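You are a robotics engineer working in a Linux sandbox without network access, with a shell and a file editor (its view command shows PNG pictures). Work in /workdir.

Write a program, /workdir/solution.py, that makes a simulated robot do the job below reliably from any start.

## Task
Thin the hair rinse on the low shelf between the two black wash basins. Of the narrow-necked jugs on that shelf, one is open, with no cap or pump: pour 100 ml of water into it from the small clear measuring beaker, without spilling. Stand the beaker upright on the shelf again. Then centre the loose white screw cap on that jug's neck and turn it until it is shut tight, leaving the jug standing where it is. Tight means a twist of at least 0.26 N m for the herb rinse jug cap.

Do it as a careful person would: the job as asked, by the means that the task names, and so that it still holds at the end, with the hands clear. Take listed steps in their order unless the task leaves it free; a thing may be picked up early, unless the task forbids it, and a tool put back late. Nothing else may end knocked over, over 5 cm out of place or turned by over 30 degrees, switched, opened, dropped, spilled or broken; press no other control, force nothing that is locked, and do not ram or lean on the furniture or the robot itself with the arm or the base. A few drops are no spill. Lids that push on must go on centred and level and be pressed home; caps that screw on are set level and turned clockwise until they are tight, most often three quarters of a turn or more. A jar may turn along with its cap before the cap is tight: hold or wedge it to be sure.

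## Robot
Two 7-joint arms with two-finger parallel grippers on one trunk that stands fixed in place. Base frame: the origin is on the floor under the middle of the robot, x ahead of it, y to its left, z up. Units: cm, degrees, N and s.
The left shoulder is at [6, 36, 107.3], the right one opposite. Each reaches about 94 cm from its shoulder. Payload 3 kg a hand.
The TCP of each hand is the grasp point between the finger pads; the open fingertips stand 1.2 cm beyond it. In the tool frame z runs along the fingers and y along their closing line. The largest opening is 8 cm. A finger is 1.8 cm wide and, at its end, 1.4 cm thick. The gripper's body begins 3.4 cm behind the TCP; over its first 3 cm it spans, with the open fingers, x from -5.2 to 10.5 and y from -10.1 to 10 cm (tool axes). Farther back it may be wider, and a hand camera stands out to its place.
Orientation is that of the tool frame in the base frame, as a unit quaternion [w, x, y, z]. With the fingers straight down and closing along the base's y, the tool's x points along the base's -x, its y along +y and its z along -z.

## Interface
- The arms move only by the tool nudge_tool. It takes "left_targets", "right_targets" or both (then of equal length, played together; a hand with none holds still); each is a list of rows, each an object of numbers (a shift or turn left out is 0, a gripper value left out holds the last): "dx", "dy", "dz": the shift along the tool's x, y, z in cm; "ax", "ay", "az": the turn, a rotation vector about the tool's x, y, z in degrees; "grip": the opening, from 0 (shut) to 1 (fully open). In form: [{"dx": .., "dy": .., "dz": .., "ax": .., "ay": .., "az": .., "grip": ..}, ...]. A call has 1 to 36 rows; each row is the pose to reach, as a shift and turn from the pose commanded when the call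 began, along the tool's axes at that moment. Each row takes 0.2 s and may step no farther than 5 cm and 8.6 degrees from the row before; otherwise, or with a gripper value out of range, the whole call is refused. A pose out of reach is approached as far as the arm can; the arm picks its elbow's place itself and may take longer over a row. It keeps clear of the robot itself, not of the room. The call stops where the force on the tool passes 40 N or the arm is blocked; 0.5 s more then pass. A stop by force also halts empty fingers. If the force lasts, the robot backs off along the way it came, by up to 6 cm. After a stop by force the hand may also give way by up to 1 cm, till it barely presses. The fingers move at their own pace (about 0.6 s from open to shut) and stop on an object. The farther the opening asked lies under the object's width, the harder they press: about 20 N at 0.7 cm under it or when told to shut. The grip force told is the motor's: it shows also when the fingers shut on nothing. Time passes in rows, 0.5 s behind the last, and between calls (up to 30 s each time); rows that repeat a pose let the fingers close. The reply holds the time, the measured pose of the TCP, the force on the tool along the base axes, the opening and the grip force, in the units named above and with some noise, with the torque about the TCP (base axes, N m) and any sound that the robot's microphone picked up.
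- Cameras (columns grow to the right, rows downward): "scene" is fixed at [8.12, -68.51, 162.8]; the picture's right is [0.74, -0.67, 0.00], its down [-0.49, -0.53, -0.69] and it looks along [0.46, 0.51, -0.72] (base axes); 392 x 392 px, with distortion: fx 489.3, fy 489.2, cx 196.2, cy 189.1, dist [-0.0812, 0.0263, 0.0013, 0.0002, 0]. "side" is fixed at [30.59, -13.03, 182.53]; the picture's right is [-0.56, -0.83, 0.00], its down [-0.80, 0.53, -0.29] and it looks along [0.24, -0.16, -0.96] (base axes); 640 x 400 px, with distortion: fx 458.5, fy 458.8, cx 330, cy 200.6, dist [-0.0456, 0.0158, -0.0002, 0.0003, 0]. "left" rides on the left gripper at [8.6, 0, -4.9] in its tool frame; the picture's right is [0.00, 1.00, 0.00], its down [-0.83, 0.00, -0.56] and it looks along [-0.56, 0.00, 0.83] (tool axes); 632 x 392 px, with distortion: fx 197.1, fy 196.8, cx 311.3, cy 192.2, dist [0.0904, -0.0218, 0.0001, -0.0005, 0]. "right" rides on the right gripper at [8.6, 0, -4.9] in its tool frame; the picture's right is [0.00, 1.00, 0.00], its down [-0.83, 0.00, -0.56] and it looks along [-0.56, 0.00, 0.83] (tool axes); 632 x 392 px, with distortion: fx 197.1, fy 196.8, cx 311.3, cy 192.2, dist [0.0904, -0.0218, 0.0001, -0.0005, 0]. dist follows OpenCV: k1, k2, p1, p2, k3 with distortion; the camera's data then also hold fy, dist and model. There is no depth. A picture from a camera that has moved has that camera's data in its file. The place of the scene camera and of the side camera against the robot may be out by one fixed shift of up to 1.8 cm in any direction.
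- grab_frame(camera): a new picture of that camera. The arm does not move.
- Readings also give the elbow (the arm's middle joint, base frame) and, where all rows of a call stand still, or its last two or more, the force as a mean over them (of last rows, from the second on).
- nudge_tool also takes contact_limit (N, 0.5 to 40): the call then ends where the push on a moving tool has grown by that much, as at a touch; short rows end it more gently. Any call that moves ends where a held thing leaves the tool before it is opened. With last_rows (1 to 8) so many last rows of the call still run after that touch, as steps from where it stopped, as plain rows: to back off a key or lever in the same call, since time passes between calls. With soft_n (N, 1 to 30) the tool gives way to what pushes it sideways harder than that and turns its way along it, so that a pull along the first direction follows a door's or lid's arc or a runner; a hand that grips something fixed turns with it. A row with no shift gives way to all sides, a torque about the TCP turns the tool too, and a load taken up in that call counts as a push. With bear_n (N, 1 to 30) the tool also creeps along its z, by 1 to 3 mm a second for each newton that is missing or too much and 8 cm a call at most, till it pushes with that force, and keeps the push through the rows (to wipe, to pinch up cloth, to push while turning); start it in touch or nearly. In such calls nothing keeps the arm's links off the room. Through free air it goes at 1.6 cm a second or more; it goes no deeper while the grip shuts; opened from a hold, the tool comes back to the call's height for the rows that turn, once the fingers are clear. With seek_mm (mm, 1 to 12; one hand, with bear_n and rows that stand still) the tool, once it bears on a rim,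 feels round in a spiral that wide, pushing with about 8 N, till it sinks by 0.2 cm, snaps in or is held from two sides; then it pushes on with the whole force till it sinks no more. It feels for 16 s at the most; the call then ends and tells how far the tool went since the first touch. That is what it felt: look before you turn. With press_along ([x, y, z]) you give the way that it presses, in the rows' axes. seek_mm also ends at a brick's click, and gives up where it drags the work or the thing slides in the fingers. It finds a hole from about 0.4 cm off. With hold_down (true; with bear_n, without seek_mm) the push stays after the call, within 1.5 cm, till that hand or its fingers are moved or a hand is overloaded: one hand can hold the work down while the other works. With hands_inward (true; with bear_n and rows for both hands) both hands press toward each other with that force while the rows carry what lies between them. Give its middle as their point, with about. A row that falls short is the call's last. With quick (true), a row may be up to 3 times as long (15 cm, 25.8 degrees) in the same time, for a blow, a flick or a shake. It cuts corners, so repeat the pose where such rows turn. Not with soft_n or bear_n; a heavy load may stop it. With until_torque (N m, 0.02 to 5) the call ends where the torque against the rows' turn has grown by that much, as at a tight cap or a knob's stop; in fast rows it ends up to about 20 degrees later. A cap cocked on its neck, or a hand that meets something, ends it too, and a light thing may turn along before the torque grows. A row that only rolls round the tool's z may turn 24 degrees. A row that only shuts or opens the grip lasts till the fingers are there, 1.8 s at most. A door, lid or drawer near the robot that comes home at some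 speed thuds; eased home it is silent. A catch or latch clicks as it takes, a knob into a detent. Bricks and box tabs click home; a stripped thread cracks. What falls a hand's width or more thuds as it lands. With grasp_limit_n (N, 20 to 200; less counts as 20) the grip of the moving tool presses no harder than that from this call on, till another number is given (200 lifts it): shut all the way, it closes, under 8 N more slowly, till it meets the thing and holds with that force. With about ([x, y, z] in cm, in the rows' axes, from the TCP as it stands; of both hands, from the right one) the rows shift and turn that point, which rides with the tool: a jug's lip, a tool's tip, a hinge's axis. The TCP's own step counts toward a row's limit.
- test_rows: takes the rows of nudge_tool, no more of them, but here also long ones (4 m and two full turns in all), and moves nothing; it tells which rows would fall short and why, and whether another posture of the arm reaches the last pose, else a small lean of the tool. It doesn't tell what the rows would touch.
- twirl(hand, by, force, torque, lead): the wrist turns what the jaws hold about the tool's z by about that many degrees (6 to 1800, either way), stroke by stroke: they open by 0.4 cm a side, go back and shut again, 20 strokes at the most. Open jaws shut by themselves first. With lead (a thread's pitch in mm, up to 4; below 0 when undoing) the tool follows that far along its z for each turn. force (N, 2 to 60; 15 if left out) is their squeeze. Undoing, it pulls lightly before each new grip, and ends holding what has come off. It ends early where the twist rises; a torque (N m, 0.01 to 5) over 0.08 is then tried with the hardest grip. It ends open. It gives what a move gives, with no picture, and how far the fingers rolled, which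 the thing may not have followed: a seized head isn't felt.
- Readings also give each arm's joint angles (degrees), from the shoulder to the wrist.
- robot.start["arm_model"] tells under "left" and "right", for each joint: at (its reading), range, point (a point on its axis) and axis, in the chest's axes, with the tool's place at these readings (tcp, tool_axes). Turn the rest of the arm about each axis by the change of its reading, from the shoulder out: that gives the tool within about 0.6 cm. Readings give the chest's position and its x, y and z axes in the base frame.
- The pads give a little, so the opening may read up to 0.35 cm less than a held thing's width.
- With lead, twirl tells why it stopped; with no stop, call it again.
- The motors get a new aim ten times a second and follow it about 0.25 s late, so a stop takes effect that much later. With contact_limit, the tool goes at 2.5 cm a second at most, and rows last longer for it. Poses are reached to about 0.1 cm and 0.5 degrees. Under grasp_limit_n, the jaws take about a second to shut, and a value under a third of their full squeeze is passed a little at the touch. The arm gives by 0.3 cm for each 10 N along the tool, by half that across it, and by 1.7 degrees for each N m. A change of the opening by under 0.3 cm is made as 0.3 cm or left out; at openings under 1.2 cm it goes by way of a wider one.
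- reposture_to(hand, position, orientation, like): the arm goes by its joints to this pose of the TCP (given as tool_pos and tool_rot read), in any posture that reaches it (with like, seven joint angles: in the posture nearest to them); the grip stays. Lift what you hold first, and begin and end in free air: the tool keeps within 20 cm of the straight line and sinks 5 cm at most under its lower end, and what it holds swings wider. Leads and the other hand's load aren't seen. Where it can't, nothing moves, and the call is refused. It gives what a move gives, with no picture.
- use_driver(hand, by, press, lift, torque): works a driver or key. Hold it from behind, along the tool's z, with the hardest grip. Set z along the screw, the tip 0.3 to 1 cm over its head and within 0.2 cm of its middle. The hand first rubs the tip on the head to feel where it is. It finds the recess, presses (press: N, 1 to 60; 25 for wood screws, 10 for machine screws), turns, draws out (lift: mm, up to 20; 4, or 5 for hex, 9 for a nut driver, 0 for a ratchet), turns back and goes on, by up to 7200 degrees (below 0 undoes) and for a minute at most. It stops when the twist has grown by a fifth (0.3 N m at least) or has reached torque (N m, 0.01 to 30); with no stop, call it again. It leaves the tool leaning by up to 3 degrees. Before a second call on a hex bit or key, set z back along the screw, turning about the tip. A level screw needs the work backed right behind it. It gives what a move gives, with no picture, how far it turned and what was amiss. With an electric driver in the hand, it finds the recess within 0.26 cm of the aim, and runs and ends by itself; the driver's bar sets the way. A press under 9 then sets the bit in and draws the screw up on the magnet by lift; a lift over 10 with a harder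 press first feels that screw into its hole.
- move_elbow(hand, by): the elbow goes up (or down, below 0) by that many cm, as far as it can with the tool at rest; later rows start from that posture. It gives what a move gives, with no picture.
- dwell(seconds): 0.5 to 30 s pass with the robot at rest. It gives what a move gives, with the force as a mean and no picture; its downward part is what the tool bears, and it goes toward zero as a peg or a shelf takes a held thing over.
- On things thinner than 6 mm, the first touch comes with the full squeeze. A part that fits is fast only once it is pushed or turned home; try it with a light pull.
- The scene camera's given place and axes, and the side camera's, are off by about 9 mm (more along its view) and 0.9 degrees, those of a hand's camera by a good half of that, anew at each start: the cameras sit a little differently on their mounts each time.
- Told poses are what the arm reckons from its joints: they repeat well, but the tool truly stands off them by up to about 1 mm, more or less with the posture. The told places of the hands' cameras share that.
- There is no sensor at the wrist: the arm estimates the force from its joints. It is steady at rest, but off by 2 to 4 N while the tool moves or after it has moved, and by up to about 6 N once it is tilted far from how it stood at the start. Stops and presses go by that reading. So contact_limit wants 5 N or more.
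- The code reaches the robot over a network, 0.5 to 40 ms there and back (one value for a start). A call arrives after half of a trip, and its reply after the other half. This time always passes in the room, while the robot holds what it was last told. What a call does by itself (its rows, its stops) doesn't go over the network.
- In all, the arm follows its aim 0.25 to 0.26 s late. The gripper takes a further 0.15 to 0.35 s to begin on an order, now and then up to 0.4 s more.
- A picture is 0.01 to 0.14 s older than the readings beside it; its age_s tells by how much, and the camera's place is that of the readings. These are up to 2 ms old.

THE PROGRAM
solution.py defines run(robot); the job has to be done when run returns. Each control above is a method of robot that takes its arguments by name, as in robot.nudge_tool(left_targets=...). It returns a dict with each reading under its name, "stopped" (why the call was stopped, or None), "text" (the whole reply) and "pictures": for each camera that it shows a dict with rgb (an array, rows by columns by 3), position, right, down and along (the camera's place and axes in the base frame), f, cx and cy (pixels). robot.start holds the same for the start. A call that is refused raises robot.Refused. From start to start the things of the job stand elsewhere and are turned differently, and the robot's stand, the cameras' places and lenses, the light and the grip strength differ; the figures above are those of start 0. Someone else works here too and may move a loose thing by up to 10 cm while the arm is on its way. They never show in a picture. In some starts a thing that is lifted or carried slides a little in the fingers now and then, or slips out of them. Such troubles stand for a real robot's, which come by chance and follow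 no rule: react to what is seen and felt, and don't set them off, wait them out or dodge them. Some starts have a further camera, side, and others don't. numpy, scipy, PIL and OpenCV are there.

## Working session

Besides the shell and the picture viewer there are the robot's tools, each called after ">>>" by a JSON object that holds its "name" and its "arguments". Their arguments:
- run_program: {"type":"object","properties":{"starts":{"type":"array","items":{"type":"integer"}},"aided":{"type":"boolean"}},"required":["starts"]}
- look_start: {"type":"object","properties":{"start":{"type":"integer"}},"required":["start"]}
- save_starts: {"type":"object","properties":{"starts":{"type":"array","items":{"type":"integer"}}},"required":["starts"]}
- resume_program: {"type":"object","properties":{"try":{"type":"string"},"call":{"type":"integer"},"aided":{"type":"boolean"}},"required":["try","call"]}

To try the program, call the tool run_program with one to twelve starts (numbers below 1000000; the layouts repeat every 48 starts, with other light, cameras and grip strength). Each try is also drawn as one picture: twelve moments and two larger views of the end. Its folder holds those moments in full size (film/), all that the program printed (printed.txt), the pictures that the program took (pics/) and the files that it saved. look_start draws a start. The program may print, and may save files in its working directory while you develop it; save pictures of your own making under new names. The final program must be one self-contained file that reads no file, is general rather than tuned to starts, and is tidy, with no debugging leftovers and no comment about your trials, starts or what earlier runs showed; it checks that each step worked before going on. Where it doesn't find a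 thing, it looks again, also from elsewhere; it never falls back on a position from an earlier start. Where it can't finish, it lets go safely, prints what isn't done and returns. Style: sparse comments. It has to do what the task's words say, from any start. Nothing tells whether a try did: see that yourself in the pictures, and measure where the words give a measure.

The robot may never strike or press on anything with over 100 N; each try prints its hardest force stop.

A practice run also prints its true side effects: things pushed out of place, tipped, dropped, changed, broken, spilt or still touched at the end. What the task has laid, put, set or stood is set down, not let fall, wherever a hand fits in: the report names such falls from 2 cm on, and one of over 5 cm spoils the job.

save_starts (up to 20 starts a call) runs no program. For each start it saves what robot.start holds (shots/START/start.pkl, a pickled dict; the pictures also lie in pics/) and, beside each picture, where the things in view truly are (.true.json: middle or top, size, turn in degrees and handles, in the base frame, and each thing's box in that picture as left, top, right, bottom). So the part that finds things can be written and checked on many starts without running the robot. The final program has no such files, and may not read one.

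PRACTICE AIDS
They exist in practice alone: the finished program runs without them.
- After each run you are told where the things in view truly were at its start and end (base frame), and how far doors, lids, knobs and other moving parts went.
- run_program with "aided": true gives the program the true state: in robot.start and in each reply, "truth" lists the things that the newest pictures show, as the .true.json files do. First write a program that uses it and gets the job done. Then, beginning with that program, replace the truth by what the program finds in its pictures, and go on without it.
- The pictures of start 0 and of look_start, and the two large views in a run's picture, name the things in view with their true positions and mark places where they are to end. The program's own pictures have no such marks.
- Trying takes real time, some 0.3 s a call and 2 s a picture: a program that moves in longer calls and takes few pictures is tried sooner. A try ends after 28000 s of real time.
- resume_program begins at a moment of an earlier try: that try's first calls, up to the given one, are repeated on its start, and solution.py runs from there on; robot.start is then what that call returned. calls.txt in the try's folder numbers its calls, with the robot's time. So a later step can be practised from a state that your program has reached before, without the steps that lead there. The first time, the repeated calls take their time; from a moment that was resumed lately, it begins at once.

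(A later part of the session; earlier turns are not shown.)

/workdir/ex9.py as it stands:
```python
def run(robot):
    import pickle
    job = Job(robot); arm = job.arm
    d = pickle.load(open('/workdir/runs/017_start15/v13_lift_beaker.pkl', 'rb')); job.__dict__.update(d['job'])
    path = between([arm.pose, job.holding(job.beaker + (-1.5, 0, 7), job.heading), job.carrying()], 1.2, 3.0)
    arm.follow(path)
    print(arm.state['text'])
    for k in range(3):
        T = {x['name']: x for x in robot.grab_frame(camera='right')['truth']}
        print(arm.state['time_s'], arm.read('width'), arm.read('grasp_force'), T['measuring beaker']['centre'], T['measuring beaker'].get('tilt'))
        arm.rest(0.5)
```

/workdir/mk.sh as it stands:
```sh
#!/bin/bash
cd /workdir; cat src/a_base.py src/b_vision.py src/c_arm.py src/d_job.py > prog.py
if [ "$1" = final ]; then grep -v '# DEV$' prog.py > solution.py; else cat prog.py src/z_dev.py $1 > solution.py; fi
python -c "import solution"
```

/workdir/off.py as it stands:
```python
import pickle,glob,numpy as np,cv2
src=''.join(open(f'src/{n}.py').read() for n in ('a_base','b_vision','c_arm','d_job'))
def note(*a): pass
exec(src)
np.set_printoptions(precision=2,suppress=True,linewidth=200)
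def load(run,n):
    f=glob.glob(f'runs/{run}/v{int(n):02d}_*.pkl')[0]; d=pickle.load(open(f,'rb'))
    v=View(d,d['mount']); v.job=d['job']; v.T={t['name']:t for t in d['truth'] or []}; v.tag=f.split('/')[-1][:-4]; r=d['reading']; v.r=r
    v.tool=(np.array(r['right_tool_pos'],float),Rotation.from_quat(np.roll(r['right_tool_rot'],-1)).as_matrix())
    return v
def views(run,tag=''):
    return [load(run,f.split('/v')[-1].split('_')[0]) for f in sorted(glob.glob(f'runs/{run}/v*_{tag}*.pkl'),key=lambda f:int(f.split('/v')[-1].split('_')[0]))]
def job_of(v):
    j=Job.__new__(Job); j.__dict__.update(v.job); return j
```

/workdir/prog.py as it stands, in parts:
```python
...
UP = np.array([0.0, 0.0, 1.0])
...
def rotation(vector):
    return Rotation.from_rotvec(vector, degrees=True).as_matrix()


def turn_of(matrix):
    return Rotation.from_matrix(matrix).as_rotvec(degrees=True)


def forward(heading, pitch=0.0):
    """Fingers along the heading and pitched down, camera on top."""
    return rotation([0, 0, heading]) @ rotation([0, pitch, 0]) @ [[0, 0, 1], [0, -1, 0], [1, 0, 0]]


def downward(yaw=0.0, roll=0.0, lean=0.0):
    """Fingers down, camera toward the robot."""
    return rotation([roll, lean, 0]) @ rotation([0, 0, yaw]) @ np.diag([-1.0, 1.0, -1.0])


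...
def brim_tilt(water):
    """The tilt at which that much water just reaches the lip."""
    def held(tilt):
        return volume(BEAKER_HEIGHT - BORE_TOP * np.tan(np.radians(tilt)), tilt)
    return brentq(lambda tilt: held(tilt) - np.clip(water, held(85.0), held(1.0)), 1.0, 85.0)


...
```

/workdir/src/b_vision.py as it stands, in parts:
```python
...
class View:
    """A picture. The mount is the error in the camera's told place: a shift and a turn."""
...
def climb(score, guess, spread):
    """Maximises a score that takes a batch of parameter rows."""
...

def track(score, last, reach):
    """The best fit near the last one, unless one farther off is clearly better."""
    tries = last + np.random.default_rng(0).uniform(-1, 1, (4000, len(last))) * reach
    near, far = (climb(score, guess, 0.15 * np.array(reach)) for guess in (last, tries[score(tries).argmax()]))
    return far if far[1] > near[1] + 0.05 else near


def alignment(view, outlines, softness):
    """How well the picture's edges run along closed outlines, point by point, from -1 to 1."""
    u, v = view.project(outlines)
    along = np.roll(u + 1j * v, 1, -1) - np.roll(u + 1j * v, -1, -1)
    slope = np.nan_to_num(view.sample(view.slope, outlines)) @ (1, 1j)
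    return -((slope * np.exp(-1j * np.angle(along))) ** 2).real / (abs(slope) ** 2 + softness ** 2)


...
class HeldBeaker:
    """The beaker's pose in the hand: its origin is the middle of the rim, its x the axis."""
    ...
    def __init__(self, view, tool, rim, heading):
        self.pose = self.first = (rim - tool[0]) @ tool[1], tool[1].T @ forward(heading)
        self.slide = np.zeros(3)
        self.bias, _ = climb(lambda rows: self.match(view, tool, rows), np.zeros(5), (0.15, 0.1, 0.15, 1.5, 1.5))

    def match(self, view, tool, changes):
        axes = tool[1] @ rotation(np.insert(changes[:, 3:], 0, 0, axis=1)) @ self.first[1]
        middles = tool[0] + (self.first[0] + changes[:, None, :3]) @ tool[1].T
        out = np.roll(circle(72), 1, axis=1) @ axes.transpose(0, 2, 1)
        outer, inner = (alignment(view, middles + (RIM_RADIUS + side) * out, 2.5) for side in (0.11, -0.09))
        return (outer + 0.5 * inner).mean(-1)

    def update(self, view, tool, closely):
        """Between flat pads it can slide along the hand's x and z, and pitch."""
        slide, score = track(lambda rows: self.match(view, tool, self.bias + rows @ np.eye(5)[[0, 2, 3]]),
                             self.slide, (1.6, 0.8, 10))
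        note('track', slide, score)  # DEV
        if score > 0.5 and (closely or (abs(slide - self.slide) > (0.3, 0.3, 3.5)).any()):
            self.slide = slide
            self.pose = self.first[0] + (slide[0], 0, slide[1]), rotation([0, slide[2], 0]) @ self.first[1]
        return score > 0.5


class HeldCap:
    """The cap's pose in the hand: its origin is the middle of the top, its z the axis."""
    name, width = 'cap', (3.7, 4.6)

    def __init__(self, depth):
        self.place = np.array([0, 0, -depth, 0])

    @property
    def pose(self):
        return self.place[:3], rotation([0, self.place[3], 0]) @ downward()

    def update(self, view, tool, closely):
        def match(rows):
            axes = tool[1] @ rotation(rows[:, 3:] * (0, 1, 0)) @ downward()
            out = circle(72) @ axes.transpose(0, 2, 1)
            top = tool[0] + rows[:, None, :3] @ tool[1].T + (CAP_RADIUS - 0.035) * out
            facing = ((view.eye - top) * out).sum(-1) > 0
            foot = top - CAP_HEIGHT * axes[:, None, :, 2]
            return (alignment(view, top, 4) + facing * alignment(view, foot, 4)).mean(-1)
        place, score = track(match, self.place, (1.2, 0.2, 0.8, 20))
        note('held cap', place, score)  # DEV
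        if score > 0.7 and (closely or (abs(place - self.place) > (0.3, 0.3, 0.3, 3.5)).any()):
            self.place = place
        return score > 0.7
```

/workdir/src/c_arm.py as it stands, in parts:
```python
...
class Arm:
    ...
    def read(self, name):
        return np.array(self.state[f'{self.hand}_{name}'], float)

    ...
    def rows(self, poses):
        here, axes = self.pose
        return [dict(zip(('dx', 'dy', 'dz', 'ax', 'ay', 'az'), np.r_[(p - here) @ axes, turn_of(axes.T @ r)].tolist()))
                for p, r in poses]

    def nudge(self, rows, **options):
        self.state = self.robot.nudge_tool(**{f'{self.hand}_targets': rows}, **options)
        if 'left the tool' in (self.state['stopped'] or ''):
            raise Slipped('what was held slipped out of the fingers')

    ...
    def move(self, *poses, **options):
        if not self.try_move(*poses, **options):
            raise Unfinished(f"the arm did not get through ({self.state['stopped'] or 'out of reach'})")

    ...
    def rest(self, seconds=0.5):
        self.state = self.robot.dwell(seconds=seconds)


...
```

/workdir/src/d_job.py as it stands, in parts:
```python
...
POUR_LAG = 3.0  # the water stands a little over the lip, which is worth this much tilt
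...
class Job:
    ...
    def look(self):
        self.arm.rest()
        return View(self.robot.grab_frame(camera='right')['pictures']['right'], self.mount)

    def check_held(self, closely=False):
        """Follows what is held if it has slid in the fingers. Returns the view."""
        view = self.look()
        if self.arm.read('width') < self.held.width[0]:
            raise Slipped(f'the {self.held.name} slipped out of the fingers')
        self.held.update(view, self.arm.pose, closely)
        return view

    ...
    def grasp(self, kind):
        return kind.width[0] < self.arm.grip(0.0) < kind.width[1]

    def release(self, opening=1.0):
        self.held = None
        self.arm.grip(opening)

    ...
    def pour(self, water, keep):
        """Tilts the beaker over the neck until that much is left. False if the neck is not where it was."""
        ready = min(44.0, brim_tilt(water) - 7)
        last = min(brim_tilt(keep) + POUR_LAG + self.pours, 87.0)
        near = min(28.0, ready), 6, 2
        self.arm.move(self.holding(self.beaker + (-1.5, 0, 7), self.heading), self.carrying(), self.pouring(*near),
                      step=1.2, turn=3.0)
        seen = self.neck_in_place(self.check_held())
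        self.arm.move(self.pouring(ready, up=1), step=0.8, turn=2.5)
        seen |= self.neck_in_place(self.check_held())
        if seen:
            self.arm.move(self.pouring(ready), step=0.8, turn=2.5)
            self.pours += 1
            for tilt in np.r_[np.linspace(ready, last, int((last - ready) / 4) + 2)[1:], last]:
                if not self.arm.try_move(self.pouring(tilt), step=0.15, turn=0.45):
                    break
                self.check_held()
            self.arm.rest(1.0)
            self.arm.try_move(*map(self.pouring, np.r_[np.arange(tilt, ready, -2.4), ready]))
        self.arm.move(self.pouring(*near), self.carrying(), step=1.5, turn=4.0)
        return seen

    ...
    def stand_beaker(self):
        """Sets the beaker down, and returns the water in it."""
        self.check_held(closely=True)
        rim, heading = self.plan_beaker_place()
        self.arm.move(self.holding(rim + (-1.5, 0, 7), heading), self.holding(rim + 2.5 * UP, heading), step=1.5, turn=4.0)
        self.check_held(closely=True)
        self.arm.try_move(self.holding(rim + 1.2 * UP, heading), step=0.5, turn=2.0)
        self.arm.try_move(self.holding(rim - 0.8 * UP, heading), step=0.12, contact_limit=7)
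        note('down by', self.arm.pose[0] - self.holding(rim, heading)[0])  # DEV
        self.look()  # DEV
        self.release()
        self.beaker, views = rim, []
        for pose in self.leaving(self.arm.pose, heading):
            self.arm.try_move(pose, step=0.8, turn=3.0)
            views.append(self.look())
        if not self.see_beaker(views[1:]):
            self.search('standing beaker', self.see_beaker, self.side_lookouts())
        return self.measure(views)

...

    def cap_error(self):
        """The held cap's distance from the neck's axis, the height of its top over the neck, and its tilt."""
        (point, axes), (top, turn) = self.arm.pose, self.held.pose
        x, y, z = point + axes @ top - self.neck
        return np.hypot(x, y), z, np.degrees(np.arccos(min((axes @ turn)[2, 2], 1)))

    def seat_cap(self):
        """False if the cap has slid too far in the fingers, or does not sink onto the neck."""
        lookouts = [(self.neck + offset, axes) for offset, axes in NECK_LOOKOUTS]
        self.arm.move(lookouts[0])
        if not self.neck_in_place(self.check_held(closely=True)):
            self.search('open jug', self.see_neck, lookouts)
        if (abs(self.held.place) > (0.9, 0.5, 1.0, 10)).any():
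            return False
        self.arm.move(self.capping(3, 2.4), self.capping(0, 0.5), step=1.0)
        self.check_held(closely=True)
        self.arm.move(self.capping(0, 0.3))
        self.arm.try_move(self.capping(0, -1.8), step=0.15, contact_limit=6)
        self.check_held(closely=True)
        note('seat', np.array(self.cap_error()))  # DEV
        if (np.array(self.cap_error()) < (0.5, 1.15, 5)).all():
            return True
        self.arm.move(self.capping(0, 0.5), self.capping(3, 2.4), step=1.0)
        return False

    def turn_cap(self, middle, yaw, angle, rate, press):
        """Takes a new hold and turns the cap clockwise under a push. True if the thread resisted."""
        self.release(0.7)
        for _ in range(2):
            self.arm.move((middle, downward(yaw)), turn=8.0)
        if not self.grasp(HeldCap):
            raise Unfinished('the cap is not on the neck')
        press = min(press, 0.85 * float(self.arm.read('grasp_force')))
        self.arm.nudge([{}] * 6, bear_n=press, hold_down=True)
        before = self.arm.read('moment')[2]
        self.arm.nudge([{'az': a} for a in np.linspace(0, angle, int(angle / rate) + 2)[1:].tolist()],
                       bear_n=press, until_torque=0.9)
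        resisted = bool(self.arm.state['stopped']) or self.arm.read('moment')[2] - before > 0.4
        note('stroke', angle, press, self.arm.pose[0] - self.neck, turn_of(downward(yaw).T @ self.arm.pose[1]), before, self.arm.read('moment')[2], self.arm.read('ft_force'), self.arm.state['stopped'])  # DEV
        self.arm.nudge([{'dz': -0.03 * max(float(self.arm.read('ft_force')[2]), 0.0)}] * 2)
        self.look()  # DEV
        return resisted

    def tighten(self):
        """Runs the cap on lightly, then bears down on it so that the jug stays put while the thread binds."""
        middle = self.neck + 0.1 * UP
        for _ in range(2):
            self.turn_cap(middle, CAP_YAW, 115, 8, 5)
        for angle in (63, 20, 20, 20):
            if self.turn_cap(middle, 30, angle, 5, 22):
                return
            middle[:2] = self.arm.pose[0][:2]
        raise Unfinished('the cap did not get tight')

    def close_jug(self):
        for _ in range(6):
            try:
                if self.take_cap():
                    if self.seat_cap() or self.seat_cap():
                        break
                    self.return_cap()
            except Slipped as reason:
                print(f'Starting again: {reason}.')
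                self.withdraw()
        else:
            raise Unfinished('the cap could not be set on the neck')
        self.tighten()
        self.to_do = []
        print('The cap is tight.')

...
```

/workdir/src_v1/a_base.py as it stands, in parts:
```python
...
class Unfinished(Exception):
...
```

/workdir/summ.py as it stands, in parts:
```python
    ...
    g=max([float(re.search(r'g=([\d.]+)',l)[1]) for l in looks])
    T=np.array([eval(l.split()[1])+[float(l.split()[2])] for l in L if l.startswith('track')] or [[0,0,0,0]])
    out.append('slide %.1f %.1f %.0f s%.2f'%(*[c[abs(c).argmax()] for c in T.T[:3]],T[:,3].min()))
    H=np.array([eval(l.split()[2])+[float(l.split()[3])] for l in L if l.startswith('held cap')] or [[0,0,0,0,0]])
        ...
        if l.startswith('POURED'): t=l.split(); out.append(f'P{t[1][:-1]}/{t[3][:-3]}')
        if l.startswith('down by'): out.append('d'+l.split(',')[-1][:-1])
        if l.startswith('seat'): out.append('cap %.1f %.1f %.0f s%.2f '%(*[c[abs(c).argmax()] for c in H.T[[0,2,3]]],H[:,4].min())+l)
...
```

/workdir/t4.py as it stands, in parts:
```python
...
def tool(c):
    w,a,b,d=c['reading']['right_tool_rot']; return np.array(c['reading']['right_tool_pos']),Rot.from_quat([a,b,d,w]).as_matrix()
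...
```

View /workdir/v/a.png

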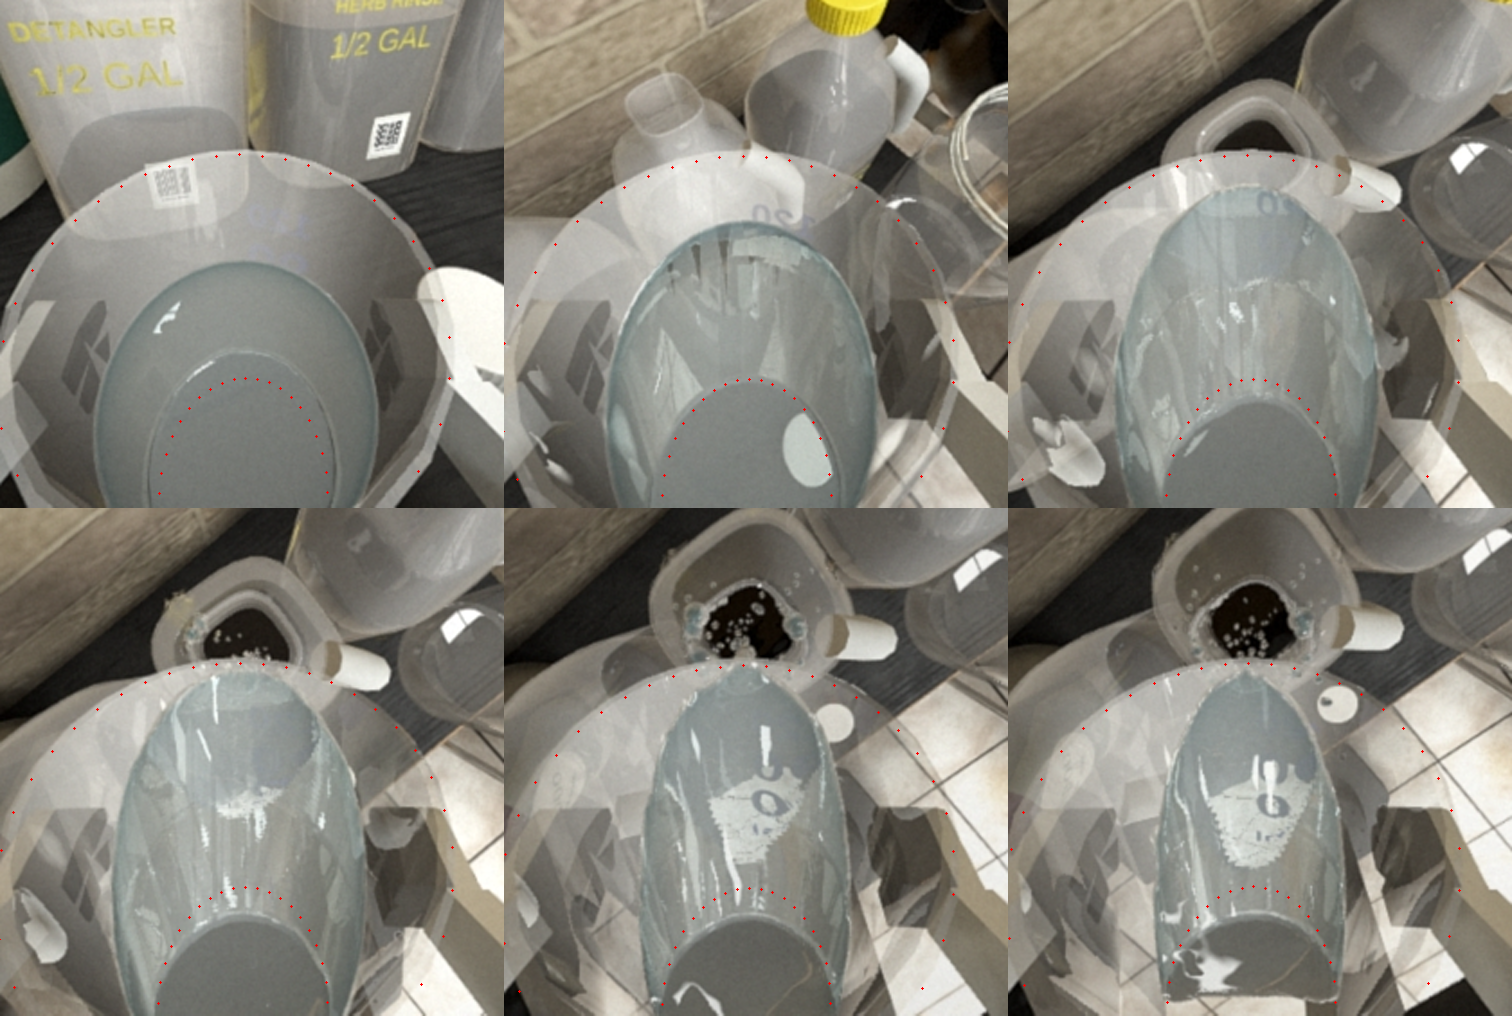

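```bash
cd /workdir && cat > t19.py <<'E'
from off import *
import re,sys
for d in sorted(sum([glob.glob(f'runs/{a}*') for a in sys.argv[1:]],[])):
    run=d[5:]; L=open(d+'/log.txt').read().split('\n'); mx=(0,None); out=[]
    for l in L:
        m=re.match(r'  \[(\d+) pour.*B\[[^\]]*\]/[-\d]+/(\d+)',l)
        if m and int(m[2])>=mx[0]: mx=(int(m[2]),m[1])
        if l.startswith('POURED') and mx[1]:
            t=l.split(); left=float(t[3])-float(t[1]); v=load(run,mx[1]); pitch=np.degrees(np.arctan2(-v.tool[1][2,2],v.tool[1][2,0]))
            out.append('P%.0f left %.0f hand %.1f true %d lagH %.1f lagT %.1f'%(float(t[1]),left,pitch,mx[0],pitch-brim_tilt(left),mx[0]-brim_tilt(left))); mx=(0,None)
    print(run,' | '.join(out))
print([round(brim_tilt(w),1) for w in (30,40,50,60,70)])
E
python t19.py 020 021; grep -n -i "stopped\|left" runs/021_start20/calls.txt | head -5 | cut -c1-250; sed -n 38,44p runs/021_start20/calls.txt | cut -c1-200
cat > t18.py <<'E'
from off import *
import sys
seqs=pickle.load(open('held.pkl','rb'))
for arg in sys.argv[1:]:
    pen,lo=eval(arg); E=[]
    for k,S in enumerate(seqs):
        if max(abs(r['d']).max() for r in S[1:])<.9 and k%3 and 'start17' not in S[0]['name']: continue
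        b=S[0]; v=View(b['pic'],b['pic']['mount']); t=b['tool']; hd=np.degrees(np.arctan2(t[1][0,1],-t[1][1,1]))
        H=HeldBeaker(v,t,t[0]+t[1]@b['g'][0],hd); last=np.zeros(2)
        def full(rows):
            p=(H.first[0]+rows[:,:1]*H.first[1][:,0]); q=(rotation(rows[:,1:]*(0,1,0))@p[:,:,None])[:,:,0]-H.first[0]
            return np.column_stack([q,rows[:,1],0*rows[:,1]])
        for rec in S[1:]:
            v=View(rec['pic'],rec['pic']['mount'])
            last,s=track(lambda r:H.match(v,rec['tool'],H.bias+full(r))-pen*abs(r[:,1]-last[1])-(r[:,1]<lo),last,(1.6,6))
            E.append(np.r_[full(last[None])[0,[0,2,3]]-rec['d'],rec['d'][2],rec['tilt']])
    E=np.array(E); m=abs(E[:,3])>2.5; lo=E[:,4]<20
    print(arg,len(E),m.sum(),'still rms',np.sqrt((E[~m,:3]**2).mean(0)),'max',abs(E[~m,:3]).max(0),'low tilt max',abs(E[lo,:3]).max(0),'pitched',E[m,2].round(0),E[m,3].round(0),flush=True)
E
export OMP_NUM_THREADS=1; (python t18.py "0,-20" "0.01,-1" > o1.txt &  python t18.py "0.01,-20" "0,-1" > o2.txt; wait); cat o1.txt o2.txt
```

```text
020_start0 P92 left 40 hand 77.6 true 77 lagH 4.9 lagT 4.3
020_start11 P97 left 45 hand 75.5 true 75 lagH 3.8 lagT 3.3
020_start12 P57 left 75 hand 75.0 true 68 lagH 9.5 lagT 2.5 | P93 left 39 hand 77.8 true 77 lagH 4.8 lagT 4.0 | P106 left 25 hand 79.3 true 80 lagH 3.0 lagT 3.7
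020_start13 P98 left 47 hand 75.0 true 74 lagH 3.7 lagT 2.7
020_start2 P99 left 37 hand 76.6 true 76 lagH 3.3 lagT 2.7
020_start3 P104 left 40 hand 74.8 true 75 lagH 1.9 lagT 2.2
020_start5 P103 left 38 hand 75.7 true 76 lagH 2.4 lagT 2.8
020_start7 P100 left 48 hand 73.8 true 74 lagH 2.9 lagT 3.0
020_start8 P82 left 64 hand 70.9 true 70 lagH 3.1 lagT 2.2 | P91 left 55 hand 72.1 true 72 lagH 2.4 lagT 2.4 | P102 left 43 hand 74.7 true 74 lagH 2.7 lagT 2.0
020_start9 P99 left 37 hand 76.5 true 76 lagH 3.0 lagT 2.4
021_start14 P102 left 41 hand 75.0 true 75 lagH 2.4 lagT 2.5
021_start16 P102 left 45 hand 74.3 true 74 lagH 2.7 lagT 2.4
021_start17 P83 left 67 hand 70.5 true 70 lagH 3.5 lagT 2.9 | P90 left 60 hand 70.3 true 70 lagH 1.8 lagT 1.5 | P110 left 40 hand 76.0 true 76 lagH 3.2 lagT 3.2
021_start18 P95 left 47 hand 72.8 true 74 lagH 1.6 lagT 2.7
021_start19 P98 left 39 hand 76.6 true 76 lagH 3.6 lagT 3.0
021_start20 P98 left 42 hand 76.1 true 75 lagH 3.8 lagT 2.7
021_start21 P96 left 41 hand 76.3 true 75 lagH 3.8 lagT 2.5
021_start22 P100 left 33 hand 77.1 true 77 lagH 2.7 lagT 2.6
021_start23 P96 left 50 hand 74.2 true 74 lagH 3.6 lagT 3.4
021_start25 P104 left 42 hand 74.3 true 74 lagH 2.1 lagT 1.8
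[75.1, 72.8, 70.6, 68.5, 66.5]
38 52.3 s grab_frame
39 55.1 s nudge_tool
40 56.1 s dwell
41 56.1 s grab_frame
42 58.0 s nudge_tool
43 59.0 s dwell
44 59.0 s grab_frame
0,-20 231 11 still rms [0.07 0.09 1.46] max [0.19 0.41 6.67] low tilt max [0.17 0.26 3.97] pitched [-4. -4. -3. -4. -3. -4. -3. -0. -5. -2. -3.] [3. 3. 3. 3. 3. 4. 3. 3. 7. 6. 7.]
0.01,-1 231 11 still rms [0.07 0.09 0.82] max [0.27 0.33 3.12] low tilt max [0.17 0.28 3.97] pitched [-3. -2. -3. -4. -3. -4. -3. -0. -4. -2. -3.] [3. 3. 3. 3. 3. 4. 3. 3. 7. 6. 7.]
0.01,-20 231 11 still rms [0.07 0.09 1.52] max [0.19 0.41 7.16] low tilt max [0.15 0.26 3.97] pitched [-4. -4. -3. -4. -3. -4. -3. -0. -4. -2. -3.] [3. 3. 3. 3. 3. 4. 3. 3. 7. 6. 7.]
0,-1 231 11 still rms [0.07 0.09 0.86] max [0.27 0.33 3.12] low tilt max [0.17 0.28 3.98] pitched [-3. -2. -3. -4. -3. -4. -3. -0. -5. -2. -4.] [3. 3. 3. 3. 3. 4. 3. 3. 7. 6. 7.]
```

```bash
cd /workdir && python - <<'E'
def sub(path, old, new):
    s=open(path).read(); assert s.count(old)==1,(path,old[:50],s.count(old)); open(path,'w').write(s.replace(old,new))
def cut(path, start, end, new):
    s=open(path).read(); a=s.index(start); b=s.index(end,a) if end else len(s); open(path,'w').write(s[:a]+new+s[b:])
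B,C,D='src/b_vision.py','src/c_arm.py','src/d_job.py'
cut(B,"        self.pose = self.first = (rim","    def match(self, view, tool, changes)",'''        self.first = (rim - tool[0]) @ tool[1], tool[1].T @ forward(heading)
        self.slide = np.zeros(2)
        self.bias, _ = climb(lambda rows: self.match(view, tool, rows), np.zeros(5), (0.15, 0.1, 0.15, 1.5, 1.5))

    @property
    def pose(self):
        return self.first[0] + np.insert(self.slide, 1, 0), self.first[1]

''')
cut(B,'        """Between flat pads',"class HeldCap",'''        """Between the pads it can slide along the hand's x and z."""
        slide, score = track(lambda rows: self.match(view, tool, self.bias + rows @ np.eye(5)[[0, 2]]),
                             self.slide, (1.6, 0.8))
        note('track', slide, score)  # DEV
        if score > 0.5 and (closely or abs(slide - self.slide).max() > 0.25):
            self.slide = slide


''')
sub(B,"""        if score > 0.7 and (closely or (abs(place - self.place) > (0.3, 0.3, 0.3, 3.5)).any()):
            self.place = place
        return score > 0.7
""","""        if score > 0.7:
            self.place = place
""")
sub(B,"(closely or abs(slide - self.slide).max() > 0.25)","abs(slide - self.slide).max() > 0.2")
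s=open(B).read().replace("def update(self, view, tool, closely)","def update(self, view, tool)").replace("(4000, len(last))","(3000, len(last))"); open(B,'w').write(s)
s=open(D).read().replace("closely=True","").replace(", closely=False","").replace(", closely)",")").replace(" + POUR_LAG + self.pours"," + POUR_LAG"); open(D,'w').write(s)
sub('summ.py',"[[0,0,0,0]])","[[0,0,0]])")
sub('summ.py',"'slide %.1f %.1f %.0f s%.2f'%(*[c[abs(c).argmax()] for c in T.T[:3]],T[:,3].min())","'slide %.1f %.1f s%.2f'%(*[c[abs(c).argmax()] for c in T.T[:2]],T[:,-1].min())")
E
./mk.sh; python - <<'E'
from off import *
seqs=pickle.load(open('held.pkl','rb')); E=[]; sc=[]
import off
off.note=lambda *a: sc.append(a[2])
for S in seqs:
    b=S[0]; v=View(b['pic'],b['pic']['mount']); t=b['tool']; hd=np.degrees(np.arctan2(t[1][0,1],-t[1][1,1]))
    H=HeldBeaker(v,t,t[0]+t[1]@b['g'][0],hd)
    for rec in S[1:]:
        H.update(View(rec['pic'],rec['pic']['mount']),rec['tool']); e=H.slide-rec['d'][:2]; E.append(e)
        if (abs(e)>.33).any(): print(rec['name'],e,rec['d'],rec['tilt'])
print(len(E),np.std(E,0),np.percentile(sc,[0,5,50]))
E
grep "turn_cap t" runs/021_start21/log.txt | cut -c1-40;  grep "turn_cap t" runs/021_start14/log.txt | cut -c1-40; grep grab runs/021_start21/calls.txt | tail -5;  grep grab runs/021_start14/calls.txt | tail -4; sed -n 45,52p runs/021_start20/calls.txt | tr '\n' ';'
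```

```text
016_start0 v15_pour [-0.14  0.37] [ 0.   -0.04  2.23] 42
016_start0 v21_stand_beaker [-0.09  0.33] [ 0.11 -0.26  3.92] 8
020_start12 v17_pour [-0.07  0.54] [-0.96 -0.27  6.91] 53
020_start12 v19_pour [-0.15  0.6 ] [-0.91 -0.26  7.02] 68
020_start8 v19_pour [-0.17  0.36] [ 0.88 -0.05  0.94] 70
021_start14 v19_pour [-0.3  0.4] [ 0.06 -0.11 -0.22] 60
021_start14 v20_pour [-0.31  0.37] [ 0.06 -0.08  0.32] 63
021_start14 v21_pour [-0.29  0.37] [ 0.04 -0.08  0.27] 67
021_start14 v22_pour [-0.21  0.41] [-0.03 -0.12  0.14] 71
021_start14 v23_pour [-0.28  0.37] [ 0.03 -0.09  0.26] 75
021_start14 v24_pour [-0.45  0.67] [ 0.05 -0.11  0.07] 75
021_start17 v36_pour [-0.11  0.35] [-0.04 -0.03  0.06] 44
021_start17 v37_pour [-0.15  0.37] [ 0.   -0.05 -0.17] 48
021_start17 v39_pour [-0.15  0.38] [ 0.01 -0.06  0.18] 55
338 [0.07 0.12] [0.55 0.72 0.88]
  [37 turn_cap t=189.4 w=4.16 g=19.9 q=[
  [38 turn_cap t=203.8 w=4.1 g=19.7 q=[1
  [39 turn_cap t=218.2 w=4.13 g=19.4 q=[
  [40 turn_cap t=230.7 w=4.1 g=19.5 q=[3
  [36 turn_cap t=192.1 w=4.12 g=43.3 q=[
  [37 turn_cap t=207.1 w=4.06 g=43.8 q=[
  [38 turn_cap t=221.1 w=4.12 g=44.5 q=[
139 189.4 s grab_frame
148 203.8 s grab_frame
157 218.2 s grab_frame
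167 230.7 s grab_frame
171 237.4 s grab_frame
136 192.2 s grab_frame
145 207.2 s grab_frame
154 221.2 s grab_frame
158 227.6 s grab_frame
45 60.7 s nudge_tool;46 61.7 s dwell;47 61.7 s grab_frame;48 63.4 s nudge_tool;49 65.5 s nudge_tool;50 70.4 s nudge_tool;51 71.4 s dwell;52 71.4 s grab_frame;
```

```bash
cd /workdir && cat > t18.py <<'E'
from off import *
import sys
seqs=pickle.load(open('held.pkl','rb'))
for arg in sys.argv[1:]:
    pen,inner=eval(arg); E=[]; N=[]
    for k,S in enumerate(seqs):
        b=S[0]; v=View(b['pic'],b['pic']['mount']); t=b['tool']; hd=np.degrees(np.arctan2(t[1][0,1],-t[1][1,1]))
        H=HeldBeaker(v,t,t[0]+t[1]@b['g'][0],hd); last=np.zeros(2)
        G=np.stack(np.meshgrid(np.arange(-2.2,2.2,.06),np.arange(-.72,.73,.08)),-1).reshape(-1,2)
        for rec in S[1:]:
            v=View(rec['pic'],rec['pic']['mount'])
            s=H.match(v,rec['tool'],H.bias+G@np.eye(5)[[0,2]])-pen*abs(G[:,1])-inner*np.minimum(abs(G[:,0]-last[0]),.4); last=G[s.argmax()]
            E.append(np.r_[last-rec['d'][:2],s.max()]); N.append(rec['name'])
    E=np.array(E); print(arg,'rms',np.sqrt((E**2).mean(0)),'max',abs(E).max(0),E[:,2].min(),[(n,e.round(2).tolist()) for n,e in zip(N,E) if abs(e[:2]).max()>.33],flush=True)
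E
export OMP_NUM_THREADS=1; (python t18.py "5,0" "0.3,0.1" > o1.txt &  python t18.py "0.3,0" "5,0.1" > o2.txt; wait); cat o1.txt o2.txt | cut -c1-600
cat > ex10.py <<'E'
def run(robot):
    import glob
    job = Job(robot)
    p = np.array(robot.start['right_tool_pos'])
    d = min((pickle.load(open(f, 'rb')) for f in glob.glob('/workdir/ex10_*.pkl')), key=lambda d: abs(d['reading']['time_s'] - robot.start.get('time_s', d['reading']['time_s'])) + np.linalg.norm(d['reading']['right_tool_pos'] - p))
    job.__dict__.update(d['job']); arm = job.arm
    def truth():
        T = {t['name']: t for t in robot.grab_frame(camera='right')['truth']}
        return T['herb rinse jug']['yaw'], (T['herb rinse jug']['yaw'] - T['herb rinse jug cap']['yaw']) % 360
    middle = job.neck + 0.1 * UP
    job.release(0.7)
    for _ in range(2): arm.move((middle, downward(30)), turn=8.0)
    job.grasp(HeldCap); press = min(22, 0.85 * float(arm.read('grasp_force')))
    arm.nudge([{}] * 6, bear_n=press, hold_down=True)
    print('base', arm.read('moment')[2], truth())
    for a in (20, 10, 5, 5, 5, 5, 5, 5):
        arm.nudge([{'az': x} for x in np.linspace(0, a, a // 5 + 1)[1:].tolist()], bear_n=press, hold_down=True)
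        m = arm.read('moment')[2]; arm.rest()
        print(a, m, arm.read('moment')[2], arm.read('ft_force'), round(turn_of(downward(30).T @ arm.pose[1])[2], 2), truth())
    for a in (-1, -1, -3, -3, -3, -3):
        arm.nudge([{'az': a}], bear_n=press, hold_down=True)
        m = arm.read('moment')[2]; arm.rest()
        print(a, m, arm.read('moment')[2], arm.read('ft_force'), round(turn_of(downward(30).T @ arm.pose[1])[2], 2), truth())
E
cp runs/021_start21/v38_*.pkl ex10_a.pkl; cp runs/021_start14/v37_*.pkl ex10_b.pkl; python - <<'E'
import pickle
out=[]
for n in 'ab':
    d=pickle.load(open(f'/workdir/ex10_{n}.pkl','rb')); out.append(dict(reading={k:d['reading'][k] for k in('time_s','right_tool_pos')},job={k:(v.tolist() if hasattr(v,'tolist') else v) for k,v in d['job'].items() if k in('neck','row','mount')}))
s=open('/workdir/ex10.py').read().replace("(pickle.load(open(f, 'rb')) for f in glob.glob('/workdir/ex10_*.pkl'))",repr(out)).replace("update(d['job'])","update({k: np.array(v) for k, v in d['job'].items()})")
open('/workdir/ex10.py','w').write(s)
E
./mk.sh ex10.py
```

```text
5,0 rms [0.07 0.09 0.84] max [0.28 0.3  1.42] 0.44376998175418836 []
0.3,0.1 rms [0.07 0.09 0.85] max [0.22 0.51 1.41] 0.45596443905049167 [('020_start12 v17_pour', [-0.04, 0.51, 0.71]), ('021_start17 v37_pour', [-0.1, 0.37, 0.64])]
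0.3,0 rms [0.08 0.09 0.85] max [0.28 0.37 1.42] 0.46623759710493684 [('016_start0 v21_stand_beaker', [-0.15, 0.34, 0.64]), ('020_start12 v19_pour', [0.03, 0.34, 0.47]), ('021_start17 v37_pour', [-0.1, 0.37, 0.65])]
5,0.1 rms [0.07 0.09 0.83] max [0.22 0.3  1.41] 0.44376998175418836 []
```

>>> {"name": "resume_program", "arguments": {"try": "021_start21", "call": 147, "aided": true}}

```text
start 21: the program ran to its end; ended at 238 s after 48 calls; force stops 0; side effects: rinse jug/cap is still touched; picture: runs/022_start21/film.png
truly, at the start (base frame, cm): measuring beaker middle [61.2, -21.4, 70.5], turned 1.0 degrees; herb rinse jug middle [77.4, -30.8, 78.9], turned -94.0 degrees; shampoo shelf top [73.0, -27.0, 65.5], turned -90.0 degrees; shampoo pump middle [80.2, -6.2, 100.0], slid to -0.0 (shut 0.0, open 1.8); left bowl tap knob middle [77.5, 12.2, 93.0], turned to 0.0 degrees (shut 0.0, open 90.0); detangler jug cap middle [77.5, -18.8, 91.7], turned -98.0 degrees; yellow scrub sponge middle [85.5, -27.8, 124.8]
truly, at the end (base frame, cm): measuring beaker middle [62.8, -12.5, 70.5], turned 21.0 degrees; herb rinse jug middle [77.5, -30.3, 78.9], turned -108.0 degrees; shampoo shelf top [73.0, -27.0, 65.5], turned -90.0 degrees; herb rinse jug cap middle [77.6, -30.2, 91.7], turned 50.0 degrees; detangler jug cap middle [77.5, -18.8, 91.7], turned -98.0 degrees; blue shampoo jug cap middle [77.5, -42.4, 91.7], turned -94.0 degrees; detangler jug middle [77.4, -18.9, 78.9], turned -98.0 degrees; blue shampoo jug middle [77.4, -42.5, 78.9], turned -94.0 degrees; shampoo pump middle [80.2, -6.2, 100.0], slid to -0.0 (shut 0.0, open 1.8); frosted mixing jar middle [63.8, -46.5, 76.5], turned -90.0 degrees; shampoo pump jug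 middle [81.8, -4.9, 81.1], turned -52.0 degrees; yellow scrub sponge middle [85.5, -27.8, 124.8]; drain hair strainer middle [62.3, -3.7, 67.2], turned -90.0 degrees; left bowl tap knob middle [77.5, 12.2, 93.0], turned to 0.0 degrees (shut 0.0, open 90.0)
truly, parts that move: shampoo pump slides from 0 (shut) to 18 (open) mm: -0 at the start, -0 to -0 on the way, -0 at the end; left bowl tap knob turns from 0 (shut) to 90 (open) degrees: 0 at the start, 0 to 0 on the way, 0 at the end
base -0.1 (-94.0, 170.0)
20 0.08 -0.04 [-0.2 -4.1 16.9] 20.13 (-94.0, 190.0)
10 0.22 0.11 [-2.7 -0.8 17.3] 29.88 (-98.0, 196.0)
5 0.13 0.07 [-2.1  1.5 16.1] 34.81 (-101.0, 197.0)
5 0.1 0.05 [ 0.2  4.7 17.4] 39.64 (-104.0, 199.0)
5 0.18 0.08 [-0.2  3.  16.5] 44.36 (-105.0, 203.0)
5 0.06 0.03 [ 5.8  1.7 16.6] 50.17 (-109.0, 205.0)
5 0.27 0.22 [ 2.3 -2.4 16.9] 54.71 (-111.0, 207.0)
5 0.38 0.42 [ 3.  -2.3 18.2] 59.18 (-111.0, 211.0)
-1 0.08 0.08 [ 3.3 -1.5 17.8] 59.07 (-111.0, 211.0)
-1 -0.1 -0.16 [ 2.7 -1.7 17.8] 58.82 (-111.0, 210.0)
-3 -0.56 -0.49 [ 6.2 -1.5 16.9] 56.24 (-110.0, 209.0)
-3 -0.48 -0.44 [ 5.7 -1.3 18.5] 52.96 (-110.0, 206.0)
-3 -0.53 -0.37 [ 7.4  0.2 16.1] 49.81 (-109.0, 204.0)
-3 -0.31 -0.25 [ 4.7  2.4 16.1] 46.68 (-108.0, 202.0)
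```

```bash
cd /workdir && cat > ed.py <<'E'
def sub(path, old, new):
    s=open(path).read(); assert s.count(old)==1,(path,old[:50],s.count(old)); open(path,'w').write(s.replace(old,new))
def cut(path, start, end, new):
    s=open(path).read(); a=s.index(start); b=s.index(end,a) if end else len(s); open(path,'w').write(s[:a]+new+s[b:])
A,B,C,D,Z='src/a_base.py','src/b_vision.py','src/c_arm.py','src/d_job.py','src/z_dev.py'
E
python - <<'E'
from ed import *
cut(B,'        """Between the pads it can slide',"class HeldCap",'''        """Between the pads it can slide along the hand's x and, less readily, its z."""
        slides = np.array(list(itertools.product(np.arange(-40, 41) * 0.06, np.arange(-9, 10) * 0.08)))
        score = (self.match(view, tool, self.bias + slides @ np.eye(5)[[0, 2]])
                 - 0.5 * abs(slides[:, 1]) - 0.1 * abs(slides[:, 0] - self.slide[0]).clip(max=0.4))
        note('track', slides[score.argmax()], score.max())  # DEV
        if score.max() > 0.4:
            self.slide = slides[score.argmax()]


''')
cut(B,"def track(","def alignment(","")
sub(B,"        place, score = track(match, self.place, (1.2, 0.2, 0.8, 20))\n",
"""        tries = self.place + np.random.default_rng(0).uniform(-1, 1, (3000, 4)) * (1.2, 0.2, 0.8, 20)
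        place, score = max((climb(match, guess, (0.2, 0.05, 0.15, 3))
                            for guess in (self.place, tries[match(tries).argmax()])), key=lambda fit: fit[1])
""")
cut(D,"    def cap_error(","    def seat_cap(",'''    def cap_error(self, cap):
        """The cap's distance from the neck's axis, the height of its top over the neck, and its tilt."""
        (point, axes), (top, turn) = self.arm.pose, cap.pose
        x, y, z = point + axes @ top - self.neck
        return np.array([np.hypot(x, y), z, np.degrees(np.arccos(min((axes @ turn)[2, 2], 1)))])

''')
sub(D,"note('seat', np.array(self.cap_error()))","note('seat', self.cap_error(self.held))")
sub(D,"(np.array(self.cap_error()) < (0.5, 1.15, 5))","(self.cap_error(self.held) < (0.5, 1.15, 5))")
sub(D,"        resisted = bool(self.arm.state['stopped']) or self.arm.read('moment')[2] - before > 0.4\n",
"        resisted = 'torque' in (self.arm.state['stopped'] or '') or self.arm.read('moment')[2] - min(before, 0) > 0.3\n")
cut(D,"        for angle in (63, 20","    def close_jug(",'''        for angle in (63, 15, 15, 15):
            if self.turn_cap(middle, 30, angle, 5, 22):
                break
            middle[:2] = self.arm.pose[0][:2]
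        else:
            raise Unfinished('the cap did not get tight')
        cap = HeldCap(0.5)
        cap.update(self.look(), self.arm.pose)
        note('final', self.cap_error(cap))  # DEV
        if (self.cap_error(cap) > (3, 1.15, 6)).any():
            raise Unfinished('the cap sits crooked')

''')
sub('summ.py',"        if l.startswith('down by')","        if l.startswith('final'): out.append(l)\n        if l.startswith('down by')")
E
./mk.sh; grep -h -A1 "^stroke 63" runs/021_start2[01]/log.txt runs/021_start19/log.txt | sed 's/.*J\[/J[/' | cut -c1-110; grep -n "def release" -B12 -A4 src/d_job.py | head -30
```

```text
stroke 63 22 [0.31,0.45,0.06] [-0.50,-1.38,62.05] 0.14 0.50 [0.80,3.80,22.50] None
J[72.9,-30.6,78.9]/-106/1 C[73.0,-30.7,91.8]/43/0
--
stroke 63 16.41 [0.21,0.43,0.10] [-0.48,-1.00,62.05] 0.01 0.38 [3.20,2.70,15.00] None
J[77.8,-30.5,78.9]/-109/0 C[77.9,-30.4,91.7]/40/0
--
stroke 63 22 [0.25,0.06,-0.19] [0.04,-0.61,61.32] 0.10 0.63 [1.90,-1.80,19.80] None
J[72.3,-30.7,78.9]/-102/0 C[72.4,-30.6,91.7]/47/0
38-            raise Slipped(f'the {self.held.name} slipped out of the fingers')
39-        self.held.update(view, self.arm.pose)
40-        return view
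41-
42-    def placing(self, point, axes):
43-        """The hand's pose that gives the held thing that pose."""
44-        hand = axes @ self.held.pose[1].T
45-        return point - hand @ self.held.pose[0], hand
46-
47-    def grasp(self, kind):
48-        return kind.width[0] < self.arm.grip(0.0) < kind.width[1]
49-
50:    def release(self, opening=1.0):
51-        self.held = None
52-        self.arm.grip(opening)
53-
54-    # Finding things
```

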